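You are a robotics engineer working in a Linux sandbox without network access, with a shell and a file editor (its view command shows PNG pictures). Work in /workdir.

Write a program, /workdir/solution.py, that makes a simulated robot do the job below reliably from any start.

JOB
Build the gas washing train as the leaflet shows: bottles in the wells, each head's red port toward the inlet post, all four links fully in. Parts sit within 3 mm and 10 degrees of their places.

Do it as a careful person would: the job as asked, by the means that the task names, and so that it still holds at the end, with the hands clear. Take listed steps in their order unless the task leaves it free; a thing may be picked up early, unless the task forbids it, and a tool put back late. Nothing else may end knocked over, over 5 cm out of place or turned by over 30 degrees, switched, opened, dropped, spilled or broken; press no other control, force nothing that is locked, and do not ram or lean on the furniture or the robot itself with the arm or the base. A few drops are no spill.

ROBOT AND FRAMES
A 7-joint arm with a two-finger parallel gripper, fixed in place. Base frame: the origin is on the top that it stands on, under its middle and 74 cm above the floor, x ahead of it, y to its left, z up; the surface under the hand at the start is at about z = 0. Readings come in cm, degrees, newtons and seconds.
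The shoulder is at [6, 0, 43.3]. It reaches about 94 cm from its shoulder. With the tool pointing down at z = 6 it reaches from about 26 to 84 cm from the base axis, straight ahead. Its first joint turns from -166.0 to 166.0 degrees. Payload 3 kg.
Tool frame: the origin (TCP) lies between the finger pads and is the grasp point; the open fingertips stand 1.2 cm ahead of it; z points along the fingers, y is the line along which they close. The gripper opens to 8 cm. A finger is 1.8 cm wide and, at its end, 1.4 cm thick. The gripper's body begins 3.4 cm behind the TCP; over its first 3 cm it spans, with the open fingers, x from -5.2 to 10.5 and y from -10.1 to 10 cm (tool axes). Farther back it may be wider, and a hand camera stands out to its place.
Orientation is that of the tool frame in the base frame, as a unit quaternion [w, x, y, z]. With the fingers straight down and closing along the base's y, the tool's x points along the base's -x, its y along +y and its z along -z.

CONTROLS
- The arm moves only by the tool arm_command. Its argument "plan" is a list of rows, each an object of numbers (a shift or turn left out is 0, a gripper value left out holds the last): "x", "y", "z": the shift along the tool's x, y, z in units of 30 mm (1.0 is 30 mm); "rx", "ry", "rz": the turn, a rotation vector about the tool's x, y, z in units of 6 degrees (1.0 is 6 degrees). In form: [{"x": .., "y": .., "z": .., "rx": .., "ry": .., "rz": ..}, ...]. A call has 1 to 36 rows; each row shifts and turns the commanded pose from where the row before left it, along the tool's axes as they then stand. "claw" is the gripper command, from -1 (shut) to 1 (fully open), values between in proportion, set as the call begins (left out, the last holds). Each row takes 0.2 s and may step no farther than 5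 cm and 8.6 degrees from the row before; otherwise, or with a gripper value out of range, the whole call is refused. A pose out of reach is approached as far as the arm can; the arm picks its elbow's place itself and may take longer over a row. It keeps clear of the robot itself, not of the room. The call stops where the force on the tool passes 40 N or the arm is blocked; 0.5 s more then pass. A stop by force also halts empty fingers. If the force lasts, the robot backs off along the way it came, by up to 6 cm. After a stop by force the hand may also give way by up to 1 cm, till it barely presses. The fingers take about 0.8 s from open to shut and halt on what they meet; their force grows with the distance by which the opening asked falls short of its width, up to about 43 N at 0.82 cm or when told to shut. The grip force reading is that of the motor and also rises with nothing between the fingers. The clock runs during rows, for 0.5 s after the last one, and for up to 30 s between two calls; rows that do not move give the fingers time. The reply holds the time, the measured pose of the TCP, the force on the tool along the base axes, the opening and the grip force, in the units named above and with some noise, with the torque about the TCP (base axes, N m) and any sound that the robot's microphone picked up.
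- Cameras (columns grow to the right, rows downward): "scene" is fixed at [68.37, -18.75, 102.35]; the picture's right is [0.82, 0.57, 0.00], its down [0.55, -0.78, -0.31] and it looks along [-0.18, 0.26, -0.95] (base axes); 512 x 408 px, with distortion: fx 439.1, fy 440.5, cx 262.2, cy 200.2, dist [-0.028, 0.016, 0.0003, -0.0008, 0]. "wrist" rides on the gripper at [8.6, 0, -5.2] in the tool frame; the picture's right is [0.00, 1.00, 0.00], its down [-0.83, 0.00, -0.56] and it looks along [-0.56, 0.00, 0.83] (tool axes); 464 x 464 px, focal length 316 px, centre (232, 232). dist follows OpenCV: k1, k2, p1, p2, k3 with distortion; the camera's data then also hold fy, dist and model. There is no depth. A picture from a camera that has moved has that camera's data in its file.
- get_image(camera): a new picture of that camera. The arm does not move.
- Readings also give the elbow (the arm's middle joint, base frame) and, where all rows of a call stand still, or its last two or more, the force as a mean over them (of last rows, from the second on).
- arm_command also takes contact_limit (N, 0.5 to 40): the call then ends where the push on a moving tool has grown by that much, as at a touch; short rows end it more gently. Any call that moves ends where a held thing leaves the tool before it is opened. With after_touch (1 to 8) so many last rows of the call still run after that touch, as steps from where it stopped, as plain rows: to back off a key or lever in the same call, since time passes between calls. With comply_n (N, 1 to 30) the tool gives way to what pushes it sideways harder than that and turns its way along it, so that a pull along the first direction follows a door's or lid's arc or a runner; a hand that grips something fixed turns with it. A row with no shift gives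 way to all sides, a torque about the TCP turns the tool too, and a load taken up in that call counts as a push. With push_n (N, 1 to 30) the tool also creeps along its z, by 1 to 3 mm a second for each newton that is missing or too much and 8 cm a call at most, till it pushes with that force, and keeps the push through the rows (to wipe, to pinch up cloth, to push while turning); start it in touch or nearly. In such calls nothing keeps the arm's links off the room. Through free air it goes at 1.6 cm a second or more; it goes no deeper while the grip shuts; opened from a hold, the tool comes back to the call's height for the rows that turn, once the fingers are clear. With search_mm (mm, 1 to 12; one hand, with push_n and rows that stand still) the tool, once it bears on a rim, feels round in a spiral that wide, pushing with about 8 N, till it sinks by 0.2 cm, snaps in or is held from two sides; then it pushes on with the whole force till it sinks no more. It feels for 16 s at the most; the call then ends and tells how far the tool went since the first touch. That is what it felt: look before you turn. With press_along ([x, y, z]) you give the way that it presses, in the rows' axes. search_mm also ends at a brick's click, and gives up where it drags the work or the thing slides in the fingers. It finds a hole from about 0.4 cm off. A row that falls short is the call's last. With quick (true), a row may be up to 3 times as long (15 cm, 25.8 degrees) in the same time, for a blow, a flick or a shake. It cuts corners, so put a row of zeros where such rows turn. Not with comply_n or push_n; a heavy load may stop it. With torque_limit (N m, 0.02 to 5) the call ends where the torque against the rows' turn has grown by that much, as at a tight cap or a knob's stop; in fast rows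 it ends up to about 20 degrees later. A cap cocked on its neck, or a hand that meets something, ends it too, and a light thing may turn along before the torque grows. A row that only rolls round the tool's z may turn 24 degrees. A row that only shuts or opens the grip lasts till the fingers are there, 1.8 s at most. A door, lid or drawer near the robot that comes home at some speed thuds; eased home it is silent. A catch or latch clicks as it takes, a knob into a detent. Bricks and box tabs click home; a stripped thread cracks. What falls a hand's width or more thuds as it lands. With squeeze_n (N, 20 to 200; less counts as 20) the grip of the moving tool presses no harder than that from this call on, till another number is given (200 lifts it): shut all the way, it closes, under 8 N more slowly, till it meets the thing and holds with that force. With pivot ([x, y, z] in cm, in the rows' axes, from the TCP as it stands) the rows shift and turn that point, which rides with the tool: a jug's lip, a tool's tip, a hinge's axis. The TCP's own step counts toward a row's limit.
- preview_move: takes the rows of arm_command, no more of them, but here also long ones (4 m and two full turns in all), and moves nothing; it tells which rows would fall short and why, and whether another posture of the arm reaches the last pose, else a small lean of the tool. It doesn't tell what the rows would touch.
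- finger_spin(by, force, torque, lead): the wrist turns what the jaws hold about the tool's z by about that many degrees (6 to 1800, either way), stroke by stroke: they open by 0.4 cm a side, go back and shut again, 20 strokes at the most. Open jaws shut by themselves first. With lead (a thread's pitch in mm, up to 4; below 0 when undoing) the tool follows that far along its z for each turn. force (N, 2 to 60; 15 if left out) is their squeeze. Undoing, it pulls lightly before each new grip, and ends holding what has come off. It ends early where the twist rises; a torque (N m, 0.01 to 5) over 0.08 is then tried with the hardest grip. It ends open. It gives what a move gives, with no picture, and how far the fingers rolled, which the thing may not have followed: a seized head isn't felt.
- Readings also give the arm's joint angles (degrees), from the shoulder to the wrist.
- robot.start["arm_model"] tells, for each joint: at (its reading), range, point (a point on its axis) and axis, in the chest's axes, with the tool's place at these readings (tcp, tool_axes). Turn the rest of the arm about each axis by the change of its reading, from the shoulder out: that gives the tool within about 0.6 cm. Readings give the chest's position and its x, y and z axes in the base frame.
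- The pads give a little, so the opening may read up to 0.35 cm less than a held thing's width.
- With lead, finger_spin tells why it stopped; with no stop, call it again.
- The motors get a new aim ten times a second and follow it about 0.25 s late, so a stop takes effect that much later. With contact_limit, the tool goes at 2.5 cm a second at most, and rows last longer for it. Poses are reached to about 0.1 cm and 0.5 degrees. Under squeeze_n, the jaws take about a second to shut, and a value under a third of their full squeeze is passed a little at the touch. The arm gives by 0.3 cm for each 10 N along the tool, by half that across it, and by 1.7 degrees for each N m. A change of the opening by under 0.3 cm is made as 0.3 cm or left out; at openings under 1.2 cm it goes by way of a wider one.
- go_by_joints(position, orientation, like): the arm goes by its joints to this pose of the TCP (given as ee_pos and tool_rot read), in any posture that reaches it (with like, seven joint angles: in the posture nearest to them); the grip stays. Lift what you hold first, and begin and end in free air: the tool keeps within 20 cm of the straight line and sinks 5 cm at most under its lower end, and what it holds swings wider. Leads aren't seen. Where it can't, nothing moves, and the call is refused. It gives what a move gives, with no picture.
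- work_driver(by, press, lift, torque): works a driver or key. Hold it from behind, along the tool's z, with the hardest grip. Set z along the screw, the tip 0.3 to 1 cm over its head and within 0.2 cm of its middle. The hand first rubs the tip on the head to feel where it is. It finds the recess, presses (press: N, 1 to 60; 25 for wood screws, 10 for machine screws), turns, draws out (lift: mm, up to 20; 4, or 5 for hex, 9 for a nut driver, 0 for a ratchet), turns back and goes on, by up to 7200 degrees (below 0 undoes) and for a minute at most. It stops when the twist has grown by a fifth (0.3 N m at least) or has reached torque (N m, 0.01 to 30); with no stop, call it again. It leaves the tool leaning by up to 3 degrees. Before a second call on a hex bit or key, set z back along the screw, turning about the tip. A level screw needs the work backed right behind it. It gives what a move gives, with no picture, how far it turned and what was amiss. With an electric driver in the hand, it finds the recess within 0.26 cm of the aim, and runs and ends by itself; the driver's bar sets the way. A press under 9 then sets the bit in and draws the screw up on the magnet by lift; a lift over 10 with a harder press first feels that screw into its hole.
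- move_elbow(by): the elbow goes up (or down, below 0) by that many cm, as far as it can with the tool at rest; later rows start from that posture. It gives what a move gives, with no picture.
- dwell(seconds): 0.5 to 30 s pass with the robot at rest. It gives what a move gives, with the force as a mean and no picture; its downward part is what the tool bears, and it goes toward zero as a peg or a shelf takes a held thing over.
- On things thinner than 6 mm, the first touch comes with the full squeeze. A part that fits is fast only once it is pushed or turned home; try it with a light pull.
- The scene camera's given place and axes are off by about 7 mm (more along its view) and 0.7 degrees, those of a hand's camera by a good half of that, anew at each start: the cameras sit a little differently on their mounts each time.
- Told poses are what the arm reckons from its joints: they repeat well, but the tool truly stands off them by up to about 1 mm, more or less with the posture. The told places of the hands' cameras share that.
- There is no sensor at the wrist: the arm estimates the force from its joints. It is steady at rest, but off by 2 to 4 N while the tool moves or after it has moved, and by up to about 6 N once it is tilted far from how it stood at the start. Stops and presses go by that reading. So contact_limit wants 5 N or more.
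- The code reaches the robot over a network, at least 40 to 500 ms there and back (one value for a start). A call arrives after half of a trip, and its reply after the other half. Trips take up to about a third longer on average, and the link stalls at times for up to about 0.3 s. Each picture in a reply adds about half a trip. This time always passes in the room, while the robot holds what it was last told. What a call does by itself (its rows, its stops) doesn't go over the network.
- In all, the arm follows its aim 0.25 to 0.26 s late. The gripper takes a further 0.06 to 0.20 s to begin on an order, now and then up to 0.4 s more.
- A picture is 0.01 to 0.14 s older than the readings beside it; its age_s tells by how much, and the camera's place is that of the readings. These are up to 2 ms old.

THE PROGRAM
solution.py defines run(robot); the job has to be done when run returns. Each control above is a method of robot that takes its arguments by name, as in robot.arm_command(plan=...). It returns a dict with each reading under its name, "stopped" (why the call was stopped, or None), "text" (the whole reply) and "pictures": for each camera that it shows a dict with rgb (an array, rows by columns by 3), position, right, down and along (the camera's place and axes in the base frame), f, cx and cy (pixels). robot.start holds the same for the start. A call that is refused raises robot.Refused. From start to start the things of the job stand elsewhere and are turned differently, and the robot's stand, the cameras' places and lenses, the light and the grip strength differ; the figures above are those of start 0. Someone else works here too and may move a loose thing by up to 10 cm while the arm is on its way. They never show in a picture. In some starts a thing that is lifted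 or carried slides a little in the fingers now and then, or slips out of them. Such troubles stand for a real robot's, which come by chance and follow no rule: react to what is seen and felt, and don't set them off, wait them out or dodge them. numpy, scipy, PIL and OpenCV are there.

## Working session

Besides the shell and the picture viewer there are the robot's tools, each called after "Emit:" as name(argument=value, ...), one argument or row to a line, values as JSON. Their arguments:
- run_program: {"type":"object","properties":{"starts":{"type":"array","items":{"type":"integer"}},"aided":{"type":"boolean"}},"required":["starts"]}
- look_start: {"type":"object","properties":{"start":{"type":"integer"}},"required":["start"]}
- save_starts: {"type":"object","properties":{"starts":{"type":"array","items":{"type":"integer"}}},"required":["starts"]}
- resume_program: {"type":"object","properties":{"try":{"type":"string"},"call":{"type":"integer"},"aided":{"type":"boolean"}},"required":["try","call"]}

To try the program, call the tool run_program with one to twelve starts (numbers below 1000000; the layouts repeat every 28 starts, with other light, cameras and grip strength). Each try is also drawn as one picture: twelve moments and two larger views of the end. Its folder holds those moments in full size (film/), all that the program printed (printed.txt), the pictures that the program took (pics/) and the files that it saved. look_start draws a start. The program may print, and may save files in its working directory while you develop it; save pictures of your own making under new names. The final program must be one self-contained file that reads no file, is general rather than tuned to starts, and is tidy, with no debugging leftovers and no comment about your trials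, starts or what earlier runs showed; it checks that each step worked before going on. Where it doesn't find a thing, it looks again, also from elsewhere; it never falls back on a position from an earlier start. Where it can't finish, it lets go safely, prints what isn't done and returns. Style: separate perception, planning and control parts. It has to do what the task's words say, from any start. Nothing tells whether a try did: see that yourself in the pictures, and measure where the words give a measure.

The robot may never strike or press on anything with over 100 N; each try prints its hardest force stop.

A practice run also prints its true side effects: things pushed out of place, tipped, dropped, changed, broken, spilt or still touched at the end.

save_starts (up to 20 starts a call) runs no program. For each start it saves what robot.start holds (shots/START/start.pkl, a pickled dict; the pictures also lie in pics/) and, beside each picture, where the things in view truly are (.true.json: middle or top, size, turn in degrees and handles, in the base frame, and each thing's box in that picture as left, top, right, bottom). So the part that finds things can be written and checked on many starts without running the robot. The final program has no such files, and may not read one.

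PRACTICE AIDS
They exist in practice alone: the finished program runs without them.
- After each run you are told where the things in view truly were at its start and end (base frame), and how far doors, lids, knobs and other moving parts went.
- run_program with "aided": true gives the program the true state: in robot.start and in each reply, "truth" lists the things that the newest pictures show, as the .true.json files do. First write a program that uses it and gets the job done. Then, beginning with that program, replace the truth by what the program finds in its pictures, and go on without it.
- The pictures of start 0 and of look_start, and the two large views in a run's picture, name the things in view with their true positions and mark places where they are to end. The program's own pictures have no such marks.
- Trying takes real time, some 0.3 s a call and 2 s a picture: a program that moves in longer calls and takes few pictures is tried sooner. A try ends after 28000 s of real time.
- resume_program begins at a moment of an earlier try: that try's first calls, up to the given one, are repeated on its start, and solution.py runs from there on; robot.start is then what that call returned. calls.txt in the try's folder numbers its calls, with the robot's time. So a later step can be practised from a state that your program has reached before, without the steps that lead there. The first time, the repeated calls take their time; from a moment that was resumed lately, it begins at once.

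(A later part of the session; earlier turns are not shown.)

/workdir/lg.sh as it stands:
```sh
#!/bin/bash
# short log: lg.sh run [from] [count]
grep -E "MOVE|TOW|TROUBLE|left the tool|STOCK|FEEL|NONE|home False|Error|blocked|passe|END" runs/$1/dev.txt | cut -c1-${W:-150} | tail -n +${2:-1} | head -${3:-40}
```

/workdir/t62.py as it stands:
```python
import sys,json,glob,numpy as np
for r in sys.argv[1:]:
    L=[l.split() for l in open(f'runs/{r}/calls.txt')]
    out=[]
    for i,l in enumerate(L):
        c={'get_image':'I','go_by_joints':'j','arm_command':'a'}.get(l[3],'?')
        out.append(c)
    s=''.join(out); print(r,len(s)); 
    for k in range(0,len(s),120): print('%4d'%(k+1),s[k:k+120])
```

Emit:
run_program(
  starts=[348,349,350,351,352,353,354,355,356,357,358,359],
)

```text
start 348: the program ran to its end; ended at 384 s after 287 calls; force stops 0; side effects: none; picture: runs/034_start348/film.png
truly, at the start (base frame, cm): gas washing bottle middle [41.2, 19.4, 5.3], turned 149.0 degrees; bottle head middle [83.0, 1.4, 6.9], turned 25.0 degrees; tube link middle [41.7, -2.4, 3.3], turned 28.0 degrees; gas washing bottle middle [41.8, 7.6, 5.3], turned 172.0 degrees; bottle head middle [83.0, 7.6, 6.9], turned -40.0 degrees; tube link middle [56.0, 1.2, 3.3], turned 0.0 degrees; gas washing bottle middle [53.4, 21.4, 5.3], turned 170.0 degrees; bottle head middle [83.0, 13.8, 6.9], turned 15.0 degrees; tube link middle [50.4, 6.4, 3.3], turned 74.0 degrees; gas washing bottle middle [32.8, 5.2, 5.3], turned 0.0 degrees; bottle head middle [83.0, 20.0, 6.9], turned -20.0 degrees; tube link middle [68.5, -2.3, 3.3], turned -155.0 degrees; bottle block middle [59.0, 13.7, 6.9], turned 0.0 degrees; gas train kit board middle [59.5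, 10.7, 4.7], turned 0.0 degrees
truly, at the end (base frame, cm): gas washing bottle middle [53.9, 13.7, 6.5], turned -166.0 degrees; bottle head middle [53.9, 13.6, 8.3], turned 1.0 degrees; tube link middle [51.2, 13.7, 13.9], turned -1.0 degrees; gas washing bottle middle [59.6, 13.7, 6.5], turned -159.0 degrees; bottle head middle [65.2, 13.7, 8.3], turned 1.0 degrees; tube link middle [62.4, 13.7, 13.9], turned -1.0 degrees; gas washing bottle middle [65.2, 13.7, 6.5], turned 109.0 degrees; bottle head middle [70.8, 13.7, 8.3], turned 0.0 degrees; tube link middle [68.0, 13.7, 13.9], turned 1.0 degrees; gas washing bottle middle [70.7, 13.7, 6.5], turned -105.0 degrees; bottle head middle [59.6, 13.7, 8.3], turned 1.0 degrees; tube link middle [56.7, 13.7, 13.9], turned -180.0 degrees; bottle block middle [59.0, 13.7, 6.9], turned 0.0 degrees; gas train kit board middle [59.5, 10.7, 4.7], turned 0.0 degrees; gas train leaflet middle [65.1, 40.3, 13.3], turned -6.0 degrees
The gas washing train is built.

start 349: the program ran to its end; ended at 700 s after 397 calls; force stops 0; side effects: none; picture: runs/034_start349/film.png
truly, at the start (base frame, cm): gas washing bottle middle [32.8, 16.6, 5.3], turned -163.0 degrees; bottle head middle [78.0, -3.6, 6.9], turned 25.0 degrees; tube link middle [72.0, -0.4, 3.3], turned -139.0 degrees; gas washing bottle middle [26.7, 15.8, 5.3], turned -63.0 degrees; bottle head middle [78.0, 2.6, 6.9], turned -40.0 degrees; tube link middle [63.0, 0.5, 3.3], turned 141.0 degrees; gas washing bottle middle [48.3, 16.9, 5.3], turned 72.0 degrees; bottle head middle [78.0, 8.8, 6.9], turned 15.0 degrees; tube link middle [55.0, 1.0, 3.3], turned -82.0 degrees; gas washing bottle middle [27.8, 0.2, 5.3],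 turned 0.0 degrees; bottle head middle [78.0, 15.0, 6.9], turned -20.0 degrees; tube link middle [84.4, 14.5, 1.7], turned -45.0 degrees; bottle block middle [54.0, 8.7, 6.9], turned 0.0 degrees; gas train kit board middle [54.5, 5.7, 4.7], turned 0.0 degrees; gas train leaflet middle [63.4, 35.7, 13.3], turned -12.0 degrees
truly, at the end (base frame, cm): gas washing bottle middle [60.2, 8.7, 6.5], turned -175.0 degrees; bottle head middle [49.0, 8.7, 8.3], turned -1.0 degrees; tube link middle [51.7, 8.7, 13.9], turned -179.0 degrees; gas washing bottle middle [54.5, 8.7, 6.5], turned 149.0 degrees; bottle head middle [60.2, 8.6, 8.3], turned -1.0 degrees; tube link middle [57.3, 8.7, 13.9], turned 179.0 degrees; gas washing bottle middle [65.8, 8.7, 6.5], turned 76.0 degrees; bottle head middle [65.8, 8.6, 8.3], turned 0.0 degrees; tube link middle [63.0, 8.6, 13.9], turned 1.0 degrees; gas washing bottle middle [48.9, 8.7, 6.5], turned -120.0 degrees; bottle head middle [54.5, 8.7, 8.3], turned 0.0 degrees; tube link middle [46.2, 8.7, 13.9], turned 0.0 degrees; bottle block middle [54.0, 8.7, 6.9], turned 0.0 degrees; gas train kit board middle [54.5, 5.7, 4.7], turned 0.0 degrees; gas train leaflet middle [63.4, 35.7, 13.3], turned -12.0 degrees
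The gas washing train is built.

start 350: the program ran to its end; ended at 721 s after 385 calls; force stops 0; side effects: none; picture: runs/034_start350/film.png
truly, at the start (base frame, cm): gas washing bottle middle [34.5, 5.1, 5.3], turned 117.0 degrees; bottle head middle [78.0, -3.6, 6.9], turned 25.0 degrees; tube link middle [25.8, -7.1, 3.3], turned 27.0 degrees; gas washing bottle middle [26.2, 12.8, 5.3], turned -112.0 degrees; bottle head middle [78.0, 2.6, 6.9], turned -40.0 degrees; tube link middle [58.8, 1.1, 3.3], turned -1.0 degrees; gas washing bottle middle [52.5, 15.4, 5.3], turned -114.0 degrees; bottle head middle [78.0, 8.8, 6.9], turned 15.0 degrees; tube link middle [58.1, -3.8, 3.3], turned 0.0 degrees; gas washing bottle middle [27.8, 0.2, 5.3], turned 0.0 degrees; bottle head middle [78.0, 15.0, 6.9], turned -20.0 degrees; tube link middle [68.2, 21.2, 0.9], turned -66.0 degrees; bottle block middle [54.0, 8.7, 6.9], turned 0.0 degrees; gas train kit board middle [54.5, 5.7, 4.7], turned 0.0 degrees
truly, at the end (base frame, cm): gas washing bottle middle [48.9, 8.7, 6.5], turned 148.0 degrees; bottle head middle [49.0, 8.7, 8.3], turned 1.0 degrees; tube link middle [57.4, 8.6, 13.9], turned 179.0 degrees; gas washing bottle middle [54.6, 8.7, 6.5], turned 82.0 degrees; bottle head middle [60.2, 8.6, 8.3], turned 0.0 degrees; tube link middle [51.8, 8.7, 13.9], turned -1.0 degrees; gas washing bottle middle [60.2, 8.7, 6.5], turned -159.0 degrees; bottle head middle [65.8, 8.7, 8.3], turned 0.0 degrees; tube link middle [63.0, 8.6, 13.9], turned 1.0 degrees; gas washing bottle middle [65.8, 8.7, 6.5], turned -90.0 degrees; bottle head middle [54.6, 8.7, 8.3], turned -1.0 degrees; tube link middle [46.2, 8.7, 13.9], turned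 1.0 degrees; bottle block middle [54.0, 8.7, 6.9], turned 0.0 degrees; gas train kit board middle [54.5, 5.7, 4.7], turned 0.0 degrees; gas train leaflet middle [59.0, 36.2, 13.3], turned 5.0 degrees
The gas washing train is built.

start 351: the program ran to its end; ended at 1068 s after 470 calls; force stops 0; side effects: none; picture: runs/034_start351/film.png
truly, at the start (base frame, cm): gas washing bottle middle [46.6, 55.7, 5.3], turned -163.0 degrees; bottle head middle [57.7, 59.7, 6.9], turned 70.0 degrees; tube link middle [28.8, 21.0, 0.9], turned 61.0 degrees; gas washing bottle middle [23.0, 56.3, 5.3], turned 121.0 degrees; bottle head middle [53.3, 64.1, 6.9], turned 5.0 degrees; tube link middle [39.0, 48.4, 3.3], turned -86.0 degrees; gas washing bottle middle [18.3, 53.2, 5.3], turned -166.0 degrees; bottle head middle [48.9, 68.5, 6.9], turned 60.0 degrees; tube link middle [34.5, 40.6, 3.3], turned 45.0 degrees; gas washing bottle middle [19.5, 26.9, 5.3], turned 45.0 degrees; bottle head middle [44.5, 72.9, 6.9], turned 25.0 degrees; tube link middle [28.6, 61.9, 1.7], turned 133.0 degrees; bottle block middle [32.0, 51.4, 6.9], turned 45.0 degrees; gas train kit board middle [34.5, 49.6, 4.7], turned 45.0 degrees
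truly, at the end (base frame, cm): gas washing bottle middle [28.4, 47.8, 6.5], turned -118.0 degrees; bottle head middle [28.4, 47.9, 8.3], turned 45.0 degrees; tube link middle [30.4, 49.8, 13.9], turned -135.0 degrees; gas washing bottle middle [36.4, 55.8, 6.5], turned 135.0 degrees; bottle head middle [36.4, 55.8, 8.3], turned 45.0 degrees; tube link middle [38.3, 57.8, 13.9], turned -136.0 degrees; gas washing bottle middle [40.3, 59.7, 6.5], turned -166.0 degrees; bottle head middle [40.4, 59.8, 8.3], turned 45.0 degrees; tube link middle [34.4, 53.9, 13.9], turned 46.0 degrees; gas washing bottle middle [32.4, 51.8, 6.5], turned 45.0 degrees; bottle head middle [32.4, 51.8, 8.3], turned 44.0 degrees; tube link middle [26.4, 45.8, 13.9], turned -134.0 degrees; bottle block middle [32.0, 51.4, 6.9], turned 45.0 degrees; gas train kit board middle [34.5, 49.6, 4.7], turned 45.0 degrees; gas train leaflet middle [8.3, 68.6, 13.3], turned 51.0 degrees
a link is not where it should be; looking again
The gas washing train is built.

start 352: the program ran to its end; ended at 695 s after 339 calls; force stops 0; side effects: none; picture: runs/034_start352/film.png
truly, at the start (base frame, cm): gas washing bottle middle [72.7, -3.1, 5.3], turned -112.0 degrees; bottle head middle [83.0, -8.6, 6.9], turned 25.0 degrees; tube link middle [36.5, -9.6, 3.3], turned -142.0 degrees; gas washing bottle middle [56.4, 11.2, 5.3], turned 99.0 degrees; bottle head middle [83.0, -2.4, 6.9], turned -40.0 degrees; tube link middle [50.4, -6.7, 3.3], turned -179.0 degrees; gas washing bottle middle [46.6, -11.7, 5.3], turned -17.0 degrees; bottle head middle [83.0, 3.8, 6.9], turned 15.0 degrees; tube link middle [61.6, -4.4, 3.3], turned 48.0 degrees; gas washing bottle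 middle [32.8, -4.8, 5.3], turned 0.0 degrees; bottle head middle [83.0, 10.0, 6.9], turned -20.0 degrees; tube link middle [66.4, 12.9, 3.3], turned -49.0 degrees; gas train leaflet middle [63.6, 29.8, 13.3], turned 5.0 degrees; bottle block middle [59.0, 3.7, 6.9], turned 0.0 degrees; gas train kit board middle [59.5, 0.7, 4.7], turned 0.0 degrees
truly, at the end (base frame, cm): gas washing bottle middle [59.5, 3.7, 6.5], turned -81.0 degrees; bottle head middle [53.9, 3.7, 8.3], turned 1.0 degrees; tube link middle [56.7, 3.7, 13.9], turned -179.0 degrees; gas washing bottle middle [65.1, 3.7, 6.5], turned 72.0 degrees; bottle head middle [65.1, 3.7, 8.3], turned 1.0 degrees; tube link middle [51.1, 3.7, 13.9], turned 179.0 degrees; gas washing bottle middle [53.9, 3.7, 6.5], turned -47.0 degrees; bottle head middle [70.8, 3.7, 8.3], turned 0.0 degrees; tube link middle [68.0, 3.7, 13.9], turned 1.0 degrees; gas washing bottle middle [70.7, 3.7, 6.5], turned -90.0 degrees; bottle head middle [59.6, 3.7, 8.3], turned 0.0 degrees; tube link middle [62.4, 3.7, 13.9], turned 0.0 degrees; bottle block middle [59.0, 3.7, 6.9], turned 0.0 degrees; gas train kit board middle [59.5, 0.7, 4.7], turned 0.0 degrees; gas train leaflet middle [63.6, 29.8, 13.3], turned 5.0 degrees
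The gas washing train is built.

start 353: the program ran to its end; ended at 959 s after 519 calls; force stops 0; side effects: none; picture: runs/034_start353/film.png
truly, at the start (base frame, cm): gas washing bottle middle [61.5, -2.8, 5.3], turned -2.0 degrees; bottle head middle [83.0, 1.4, 6.9], turned 25.0 degrees; tube link middle [43.1, -2.4, 1.7], turned -131.0 degrees; gas washing bottle middle [54.1, 24.8, 5.3], turned -132.0 degrees; bottle head middle [83.0, 7.6, 6.9], turned -40.0 degrees; tube link middle [54.0, 7.0, 3.3], turned -5.0 degrees; gas washing bottle middle [24.0, 18.6, 1.6], turned -91.0 degrees; bottle head middle [83.0, 13.8, 6.9], turned 15.0 degrees; tube link middle [61.7, 5.6, 3.3], turned -27.0 degrees; gas washing bottle middle [32.8, 5.2, 5.3], turned 0.0 degrees; bottle head middle [83.0, 20.0, 6.9], turned -20.0 degrees; tube link middle [88.6, -9.2, 0.7], turned 101.0 degrees; bottle block middle [59.0, 13.7, 6.9], turned 0.0 degrees; gas train kit board middle [59.5, 10.7, 4.7], turned 0.0 degrees
truly, at the end (base frame, cm): gas washing bottle middle [70.7, 13.7, 6.5], turned 28.0 degrees; bottle head middle [53.9, 13.8, 8.3], turned -1.0 degrees; tube link middle [56.7, 13.7, 13.9], turned 179.0 degrees; gas washing bottle middle [53.9, 13.7, 6.5], turned -162.0 degrees; bottle head middle [65.2, 13.7, 8.3], turned 0.0 degrees; tube link middle [68.0, 13.7, 13.9], turned 0.0 degrees; gas washing bottle middle [59.5, 13.7, 6.5], turned 178.0 degrees; bottle head middle [70.8, 13.7, 8.3], turned 0.0 degrees; tube link middle [62.4, 13.6, 13.9], turned 1.0 degrees; gas washing bottle middle [65.1, 13.7, 6.5], turned -120.0 degrees; bottle head middle [59.6, 13.6, 8.3], turned -1.0 degrees; tube link middle [51.2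, 13.7, 13.9], turned 2.0 degrees; bottle block middle [59.0, 13.7, 6.9], turned 0.0 degrees; gas train kit board middle [59.5, 10.7, 4.7], turned 0.0 degrees; gas train leaflet middle [58.0, 42.3, 13.3], turned -6.0 degrees
The gas washing train is built.

start 354: the program ran to its end; ended at 737 s after 383 calls; force stops 0; side effects: none; picture: runs/034_start354/film.png
truly, at the start (base frame, cm): gas washing bottle middle [64.2, 20.3, 5.3], turned 108.0 degrees; bottle head middle [78.0, 1.4, 6.9], turned 25.0 degrees; tube link middle [40.3, -0.1, 3.3], turned 171.0 degrees; gas washing bottle middle [29.0, -0.7, 5.3], turned -72.0 degrees; bottle head middle [78.0, 7.6, 6.9], turned -40.0 degrees; tube link middle [48.8, 1.1, 3.3], turned 116.0 degrees; gas washing bottle middle [32.5, 29.4, 2.1], turned -33.0 degrees; bottle head middle [78.0, 13.8, 6.9], turned 15.0 degrees; tube link middle [56.4, 6.3, 3.3], turned 167.0 degrees; gas washing bottle middle [27.8, 5.2, 5.3], turned 0.0 degrees; bottle head middle [78.0, 20.0, 6.9], turned -20.0 degrees; tube link middle [72.9, 19.4, 3.3], turned -102.0 degrees
truly, at the end (base frame, cm): gas washing bottle middle [54.5, 13.7, 6.5], turned 93.0 degrees; bottle head middle [48.9, 13.6, 8.3], turned -1.0 degrees; tube link middle [57.3, 13.7, 13.9], turned -179.0 degrees; gas washing bottle middle [49.0, 13.7, 6.5], turned 168.0 degrees; bottle head middle [60.2, 13.7, 8.3], turned 0.0 degrees; tube link middle [62.9, 13.7, 13.9], turned 179.0 degrees; gas washing bottle middle [60.1, 13.7, 6.5], turned -33.0 degrees; bottle head middle [65.8, 13.7, 8.3], turned 0.0 degrees; tube link middle [51.8, 13.7, 13.9], turned 2.0 degrees; gas washing bottle middle [65.7, 13.7, 6.5],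 turned -120.0 degrees; bottle head middle [54.6, 13.7, 8.3], turned -1.0 degrees; tube link middle [46.1, 13.7, 13.9], turned 180.0 degrees; bottle block middle [54.0, 13.7, 6.9], turned 0.0 degrees; gas train kit board middle [54.5, 10.7, 4.7], turned 0.0 degrees; gas train leaflet middle [49.9, 41.7, 13.3], turned -5.0 degrees
The gas washing train is built.

start 355: the program ran to its end; ended at 475 s after 312 calls; force stops 0; side effects: none; picture: runs/034_start355/film.png
truly, at the start (base frame, cm): gas washing bottle middle [35.4, 23.8, 5.3], turned -108.0 degrees; bottle head middle [61.2, 56.2, 6.9], turned 70.0 degrees; tube link middle [17.5, 36.7, 3.3], turned -116.0 degrees; gas washing bottle middle [31.5, 32.0, 5.3], turned 139.0 degrees; bottle head middle [56.8, 60.5, 6.9], turned 5.0 degrees; tube link middle [45.8, 49.4, 3.3], turned 40.0 degrees; gas washing bottle middle [32.6, 55.9, 5.3], turned 156.0 degrees; bottle head middle [52.5, 64.9, 6.9], turned 60.0 degrees; tube link middle [44.0, 44.3, 3.3], turned 117.0 degrees; gas washing bottle middle [23.0, 23.3, 5.3], turned 45.0 degrees; bottle head middle [48.1, 69.3, 6.9], turned 25.0 degrees; tube link middle [38.4, 60.7, 3.3], turned -103.0 degrees; bottle block middle [35.6, 47.9, 6.9], turned 45.0 degrees; gas train kit board middle [38.0, 46.1, 4.7], turned 45.0 degrees
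truly, at the end (base frame, cm): gas washing bottle middle [43.8, 56.2, 6.5], turned -136.0 degrees; bottle head middle [32.0, 44.3, 8.3], turned 45.0 degrees; tube link middle [41.9, 54.1, 13.9], turned -136.0 degrees; gas washing bottle middle [35.9, 48.3, 6.5], turned 153.0 degrees; bottle head middle [40.0, 52.2, 8.3], turned 45.0 degrees; tube link middle [30.0, 42.4, 13.9], turned 46.0 degrees; gas washing bottle middle [32.0, 44.3, 6.5], turned 141.0 degrees; bottle head middle [43.9, 56.1, 8.3], turned 45.0 degrees; tube link middle [34.0, 46.4, 13.9], turned 45.0 degrees; gas washing bottle middle [39.9, 52.2, 6.5], turned -75.0 degrees; bottle head middle [35.9, 48.3, 8.3], turned 44.0 degrees; tube link middle [37.9, 50.2, 13.9], turned -137.0 degrees; bottle block middle [35.6, 47.9, 6.9], turned 45.0 degrees; gas train kit board middle [38.0, 46.1, 4.7], turned 45.0 degrees; gas train leaflet middle [15.1, 69.2, 13.3], turned 35.0 degrees
The gas washing train is built.

start 356: the program ran to its end; ended at 958 s after 455 calls; force stops 0; side effects: none; picture: runs/034_start356/film.png
truly, at the start (base frame, cm): gas washing bottle middle [59.3, 21.0, 5.3], turned 144.0 degrees; bottle head middle [83.0, 1.4, 6.9], turned 25.0 degrees; tube link middle [73.0, -2.6, 1.7], turned 48.0 degrees; gas washing bottle middle [38.8, 18.2, 5.3], turned -126.0 degrees; bottle head middle [83.0, 7.6, 6.9], turned -40.0 degrees; tube link middle [56.0, 7.4, 3.3], turned -154.0 degrees; gas washing bottle middle [46.8, 20.2, 5.3], turned -4.0 degrees; bottle head middle [83.0, 13.8, 6.9], turned 15.0 degrees; tube link middle [63.2, 1.2, 3.3], turned 0.0 degrees; gas washing bottle middle [32.8, 5.2, 5.3], turned 0.0 degrees; bottle head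 middle [83.0, 20.0, 6.9], turned -20.0 degrees; tube link middle [43.5, -4.8, 1.1], turned 173.0 degrees; gas train leaflet middle [55.4, 43.2, 13.3], turned -7.0 degrees
truly, at the end (base frame, cm): gas washing bottle middle [70.7, 13.7, 6.5], turned 177.0 degrees; bottle head middle [53.9, 13.6, 8.3], turned 1.0 degrees; tube link middle [51.2, 13.6, 13.9], turned -1.0 degrees; gas washing bottle middle [59.5, 13.7, 6.5], turned -126.0 degrees; bottle head middle [65.2, 13.6, 8.3], turned 0.0 degrees; tube link middle [67.9, 13.7, 13.9], turned -178.0 degrees; gas washing bottle middle [65.2, 13.7, 6.5], turned 15.0 degrees; bottle head middle [70.8, 13.7, 8.3], turned 0.0 degrees; tube link middle [62.4, 13.6, 13.9], turned 0.0 degrees; gas washing bottle middle [53.9, 13.6, 6.5], turned -135.0 degrees; bottle head middle [59.6, 13.7, 8.3], turned -1.0 degrees; tube link middle [56.8, 13.6, 13.9], turned 1.0 degrees; bottle block middle [59.0, 13.7, 6.9], turned 0.0 degrees; gas train kit board middle [59.5, 10.7, 4.7], turned 0.0 degrees; gas train leaflet middle [55.4, 43.2, 13.3], turned -7.0 degrees
the bottle is not in the fingers; looking again
The gas washing train is built.

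start 357: the program ran to its end; ended at 757 s after 344 calls; force stops 0; side effects: none; picture: runs/034_start357/film.png
truly, at the start (base frame, cm): gas washing bottle middle [59.6, 21.0, 5.3], turned -175.0 degrees; bottle head middle [83.0, 1.4, 6.9], turned 25.0 degrees; tube link middle [72.6, -2.7, 3.3], turned -166.0 degrees; gas washing bottle middle [45.1, 21.9, 5.3], turned 69.0 degrees; bottle head middle [83.0, 7.6, 6.9], turned -40.0 degrees; tube link middle [57.3, 5.8, 3.3], turned 44.0 degrees; gas washing bottle middle [36.6, 20.5, 5.3], turned 7.0 degrees; bottle head middle [83.0, 13.8, 6.9], turned 15.0 degrees; tube link middle [63.2, 1.2, 3.3], turned 0.0 degrees; gas washing bottle middle [32.8, 5.2, 5.3], turned 0.0 degrees; bottle head middle [83.0, 20.0, 6.9], turned -20.0 degrees; tube link middle [45.4, 6.1, 3.3], turned 170.0 degrees; gas train leaflet middle [53.9, 40.3, 13.3], turned 4.0 degrees
truly, at the end (base frame, cm): gas washing bottle middle [65.2, 13.7, 6.5], turned -175.0 degrees; bottle head middle [53.9, 13.6, 8.3], turned 0.0 degrees; tube link middle [62.3, 13.7, 13.9], turned -180.0 degrees; gas washing bottle middle [59.5, 13.7, 6.5], turned 54.0 degrees; bottle head middle [65.2, 13.7, 8.3], turned 0.0 degrees; tube link middle [51.1, 13.7, 13.9], turned -180.0 degrees; gas washing bottle middle [53.9, 13.7, 6.5], turned -23.0 degrees; bottle head middle [70.8, 13.7, 8.3], turned -1.0 degrees; tube link middle [68.0, 13.8, 13.9], turned 1.0 degrees; gas washing bottle middle [70.7, 13.7, 6.5], turned -105.0 degrees; bottle head middle [59.6, 13.7, 8.3], turned 1.0 degrees; tube link middle [56.8, 13.6, 13.9], turned 0.0 degrees; bottle block middle [59.0, 13.7, 6.9], turned 0.0 degrees;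 gas train kit board middle [59.5, 10.7, 4.7], turned 0.0 degrees; gas train leaflet middle [53.9, 40.3, 13.3], turned 4.0 degrees
The gas washing train is built.

start 358: the program ran to its end; ended at 577 s after 369 calls; force stops 0; side effects: none; picture: runs/034_start358/film.png
truly, at the start (base frame, cm): gas washing bottle middle [22.8, 38.4, 5.3], turned -12.0 degrees; bottle head middle [64.8, 52.6, 6.9], turned 70.0 degrees; tube link middle [43.7, 22.7, 0.9], turned 158.0 degrees; gas washing bottle middle [27.0, 43.8, 5.3], turned 69.0 degrees; bottle head middle [60.4, 57.0, 6.9], turned 5.0 degrees; tube link middle [49.7, 45.2, 3.3], turned 83.0 degrees; gas washing bottle middle [30.0, 28.4, 5.3], turned 156.0 degrees; bottle head middle [56.0, 61.4, 6.9], turned 60.0 degrees; tube link middle [46.0, 38.9, 3.3], turned 121.0 degrees; gas washing bottle middle [26.6, 19.8, 5.3], turned 45.0 degrees; bottle head middle [51.6, 65.8, 6.9], turned 25.0 degrees; tube link middle [37.8, 21.4, 3.3], turned -168.0 degrees; bottle block middle [39.1, 44.3, 6.9], turned 45.0 degrees; gas train kit board middle [41.6, 42.6, 4.7], turned 45.0 degrees
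truly, at the end (base frame, cm): gas washing bottle middle [35.5, 40.8, 6.5], turned -27.0 degrees; bottle head middle [35.5, 40.8, 8.3], turned 45.0 degrees; tube link middle [33.6, 38.8, 13.9], turned 47.0 degrees; gas washing bottle middle [43.5, 48.7, 6.5], turned 99.0 degrees; bottle head middle [43.5, 48.7, 8.3], turned 45.0 degrees; tube link middle [45.4, 50.6, 13.9], turned -134.0 degrees; gas washing bottle middle [39.5, 44.7, 6.5], turned 155.0 degrees; bottle head middle [47.4, 52.6, 8.3], turned 45.0 degrees; tube link middle [41.6, 46.7, 13.9], turned 44.0 degrees; gas washing bottle middle [47.4, 52.7, 6.5], turned -30.0 degrees; bottle head middle [39.5, 44.7, 8.3], turned 46.0 degrees; tube link middle [37.5, 42.7, 13.9], turned -136.0 degrees; bottle block middle [39.1, 44.3, 6.9], turned 45.0 degrees; gas train kit board middle [41.6, 42.6, 4.7], turned 45.0 degrees; gas train leaflet middle [28.8, 66.6, 13.3], turned 44.0 degrees
The gas washing train is built.

start 359: the program ran to its end; ended at 806 s after 409 calls; force stops 0; side effects: none; picture: runs/034_start359/film.png
truly, at the start (base frame, cm): gas washing bottle middle [32.2, -5.8, 5.3], turned -26.0 degrees; bottle head middle [83.0, -3.6, 6.9], turned 25.0 degrees; tube link middle [67.4, 16.1, 3.3], turned 39.0 degrees; bottle head middle [83.0, 2.6, 6.9], turned -40.0 degrees; tube link middle [55.3, 1.9, 3.3], turned 48.0 degrees; gas washing bottle middle [49.5, 19.9, 5.3], turned 61.0 degrees; bottle head middle [83.0, 8.8, 6.9], turned 15.0 degrees; tube link middle [63.1, -3.8, 3.3], turned 0.0 degrees; gas washing bottle middle [32.8, 0.2, 5.3], turned 0.0 degrees; bottle head middle [83.0, 15.0, 6.9], turned -20.0 degrees; tube link middle [79.3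, 21.4, 1.3], turned -146.0 degrees; bottle block middle [59.0, 8.7, 6.9], turned 0.0 degrees; gas train kit board middle [59.5, 5.7, 4.7], turned 0.0 degrees
truly, at the end (base frame, cm): gas washing bottle middle [70.7, 8.6, 6.5], turned -101.0 degrees; bottle head middle [83.0, -3.6, 6.9], turned 25.0 degrees; gas washing bottle middle [13.5, 1.7, 1.6], turned 179.0 degrees; bottle head middle [83.0, 2.6, 6.9], turned -40.0 degrees; tube link middle [31.9, 17.6, 3.3], turned -150.0 degrees; gas washing bottle middle [65.2, 8.7, 6.5], turned 76.0 degrees; bottle head middle [83.0, 8.8, 6.9], turned 15.0 degrees; tube link middle [63.1, -3.8, 3.3], turned 0.0 degrees; gas washing bottle middle [59.5, 8.6, 6.5], turned -60.0 degrees; bottle head middle [83.0, 15.0, 6.9], turned -20.0 degrees; tube link middle [79.3, 21.4, 1.3], turned -146.0 degrees; bottle block middle [59.0, 8.7, 6.9], turned 0.0 degrees; gas train kit board middle [59.5, 5.7, 4.7], turned 0.0 degrees
the bottle is not in the fingers; looking again
no way was found to go on; looking again
no way was found to go on; looking again
no way was found to go on; looking again
no way was found to go on; looking again
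no way was found to go on; looking again
Not done: bottle 1, head 1, head 2, head 3, head 4, link 1, link 2, link 3, link 4
```

View /workdir/runs/034_start359/film.png

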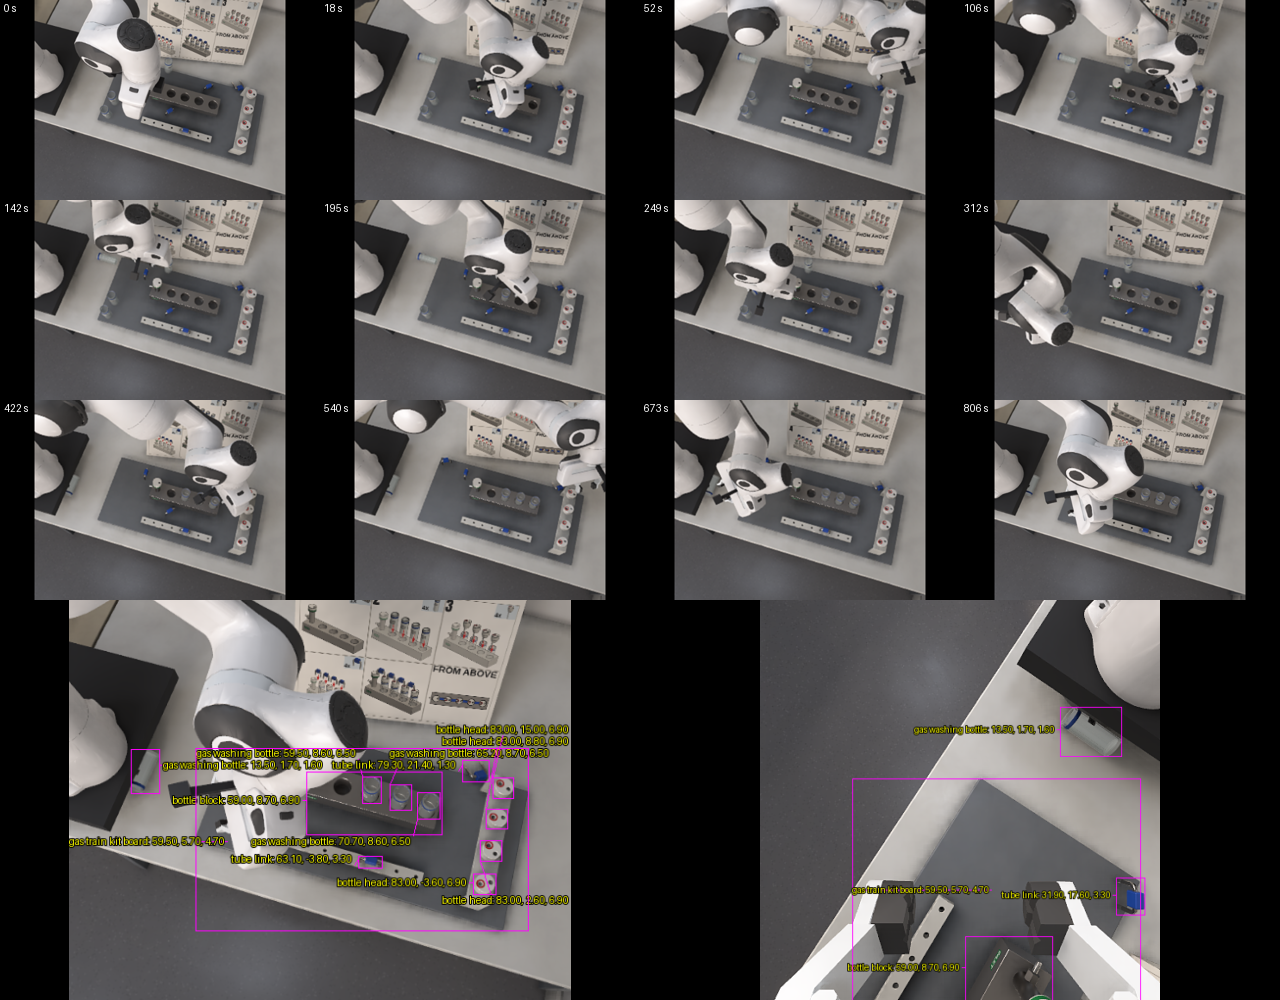

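```bash
cd /workdir; python3 t62.py 034_start359; W=200 ./lg.sh 032_start303 1 12
```

```text
034_start359 407
   1 IjIjIjIjIjIjIjIjIjIjIjIjIjIjIjIjIjjjIjIjjIajjIaIaaaajjjIaIaaaaIajjjIaIaaaajjjjjjIaaIaaaaIajjjIaIaaaajjjIaIaaaaajjjIjjIjI
 121 ajjIaIaaaaajjIjIjIjIjIajjIaIaaaajjIaaIaaaaIajjIaIaaaajjjjjjIaaIaaaaIajIaIaaaajjjjIaIaaaaajIjIjIjIjIjIjIjIjjIjIjIjjIjIjIj
 241 IjIjIjIjIjIjIjIjIjIjIjIjjIjIjIjIjIjIjjjIjjIjjIjIjIjjIjjjIjIjIjIjIjIjIjIjIjIjIjIjIjjIjjjIjIjjIjIjIjIjIjIjIjIjIjIjIjIjIjIj
 361 IjIjIjIjjIjIjIjIjIjIjjIjjIjjjIjjIjIjIjIjIjIjIjI
  75.5 #44 STOCK 19 views; missing []
  75.5 #44 MOVE 0 link (7.91 7.39 1.00 t0.0 y38.4) PARK (-18.00 6.00 1.00 t0.0 y90.0)  w1.3 lean 0/0 cost 0.7 1.2 cpu 36 
 139.2 #65 MOVE 1 bottle (-26.69 -8.47 1.00 t0.0 y-0.1) SEAT (0.00 0.00 2.20 t0.0 y60.0)  w3.2 lean 0/0 cost 2.1 0.5 cpu 12 
 191.4 #91 MOVE 2 bottle (-32.13 8.79 1.56 t90.4 y-1.2) PARK (-24.50 6.30 2.60 t90.0 y-180.0) PINCH w3.2 lean 10/10 cost 2.0 4.2 cpu 14 
 246.9 #116 STOCK 36 views; missing []
 246.9 #116 MOVE 3 bottle (-24.90 6.35 2.61 t90.1 y90.4) SEAT (5.60 0.00 2.20 t0.0 y-45.0)  w3.2 lean 32/58 cost 1.9 1.3 cpu 10 
 294.7 #141 MOVE 4 bottle (-9.99 11.23 1.00 t0.0 y-0.1) SEAT (11.20 0.00 2.20 t0.0 y150.0)  w3.2 lean 0/0 cost 0.3 0.1 cpu 9 
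 332.4 #161 MOVE 5 bottle (-27.36 -14.53 1.00 t0.0 y0.0) SEAT (-5.60 0.00 2.20 t0.0 y15.0)  w3.2 lean 0/0 cost 2.1 0.5 cpu 11 
 383.3 #187 MOVE 6 head (23.52 0.07 11.40 t0.0 y11.2) SEAT (11.20 0.00 12.80 t0.0 y-0.0)  w3.4 lean 0/0 cost 2.1 0.7 cpu 10 
 422.6 #207 MOVE 7 head (23.49 -6.10 11.40 t0.0 y-41.9) SEAT (5.60 0.00 12.80 t0.0 y-0.0)  w3.4 lean 0/0 cost 1.9 0.8 cpu 10 
 463.9 #229 MOVE 8 head (23.51 6.34 11.40 t0.0 y-19.6) SEAT (0.00 0.00 12.80 t0.0 y-0.0)  w3.4 lean 0/0 cost 2.0 0.8 cpu 11 
 506.9 #251 MOVE 9 head (23.52 -12.31 11.40 t0.0 y23.3) SEAT (-5.60 0.00 12.80 t0.0 y-0.0)  w3.4 lean 0/0 cost 2.0 0.8 cpu 10 
```

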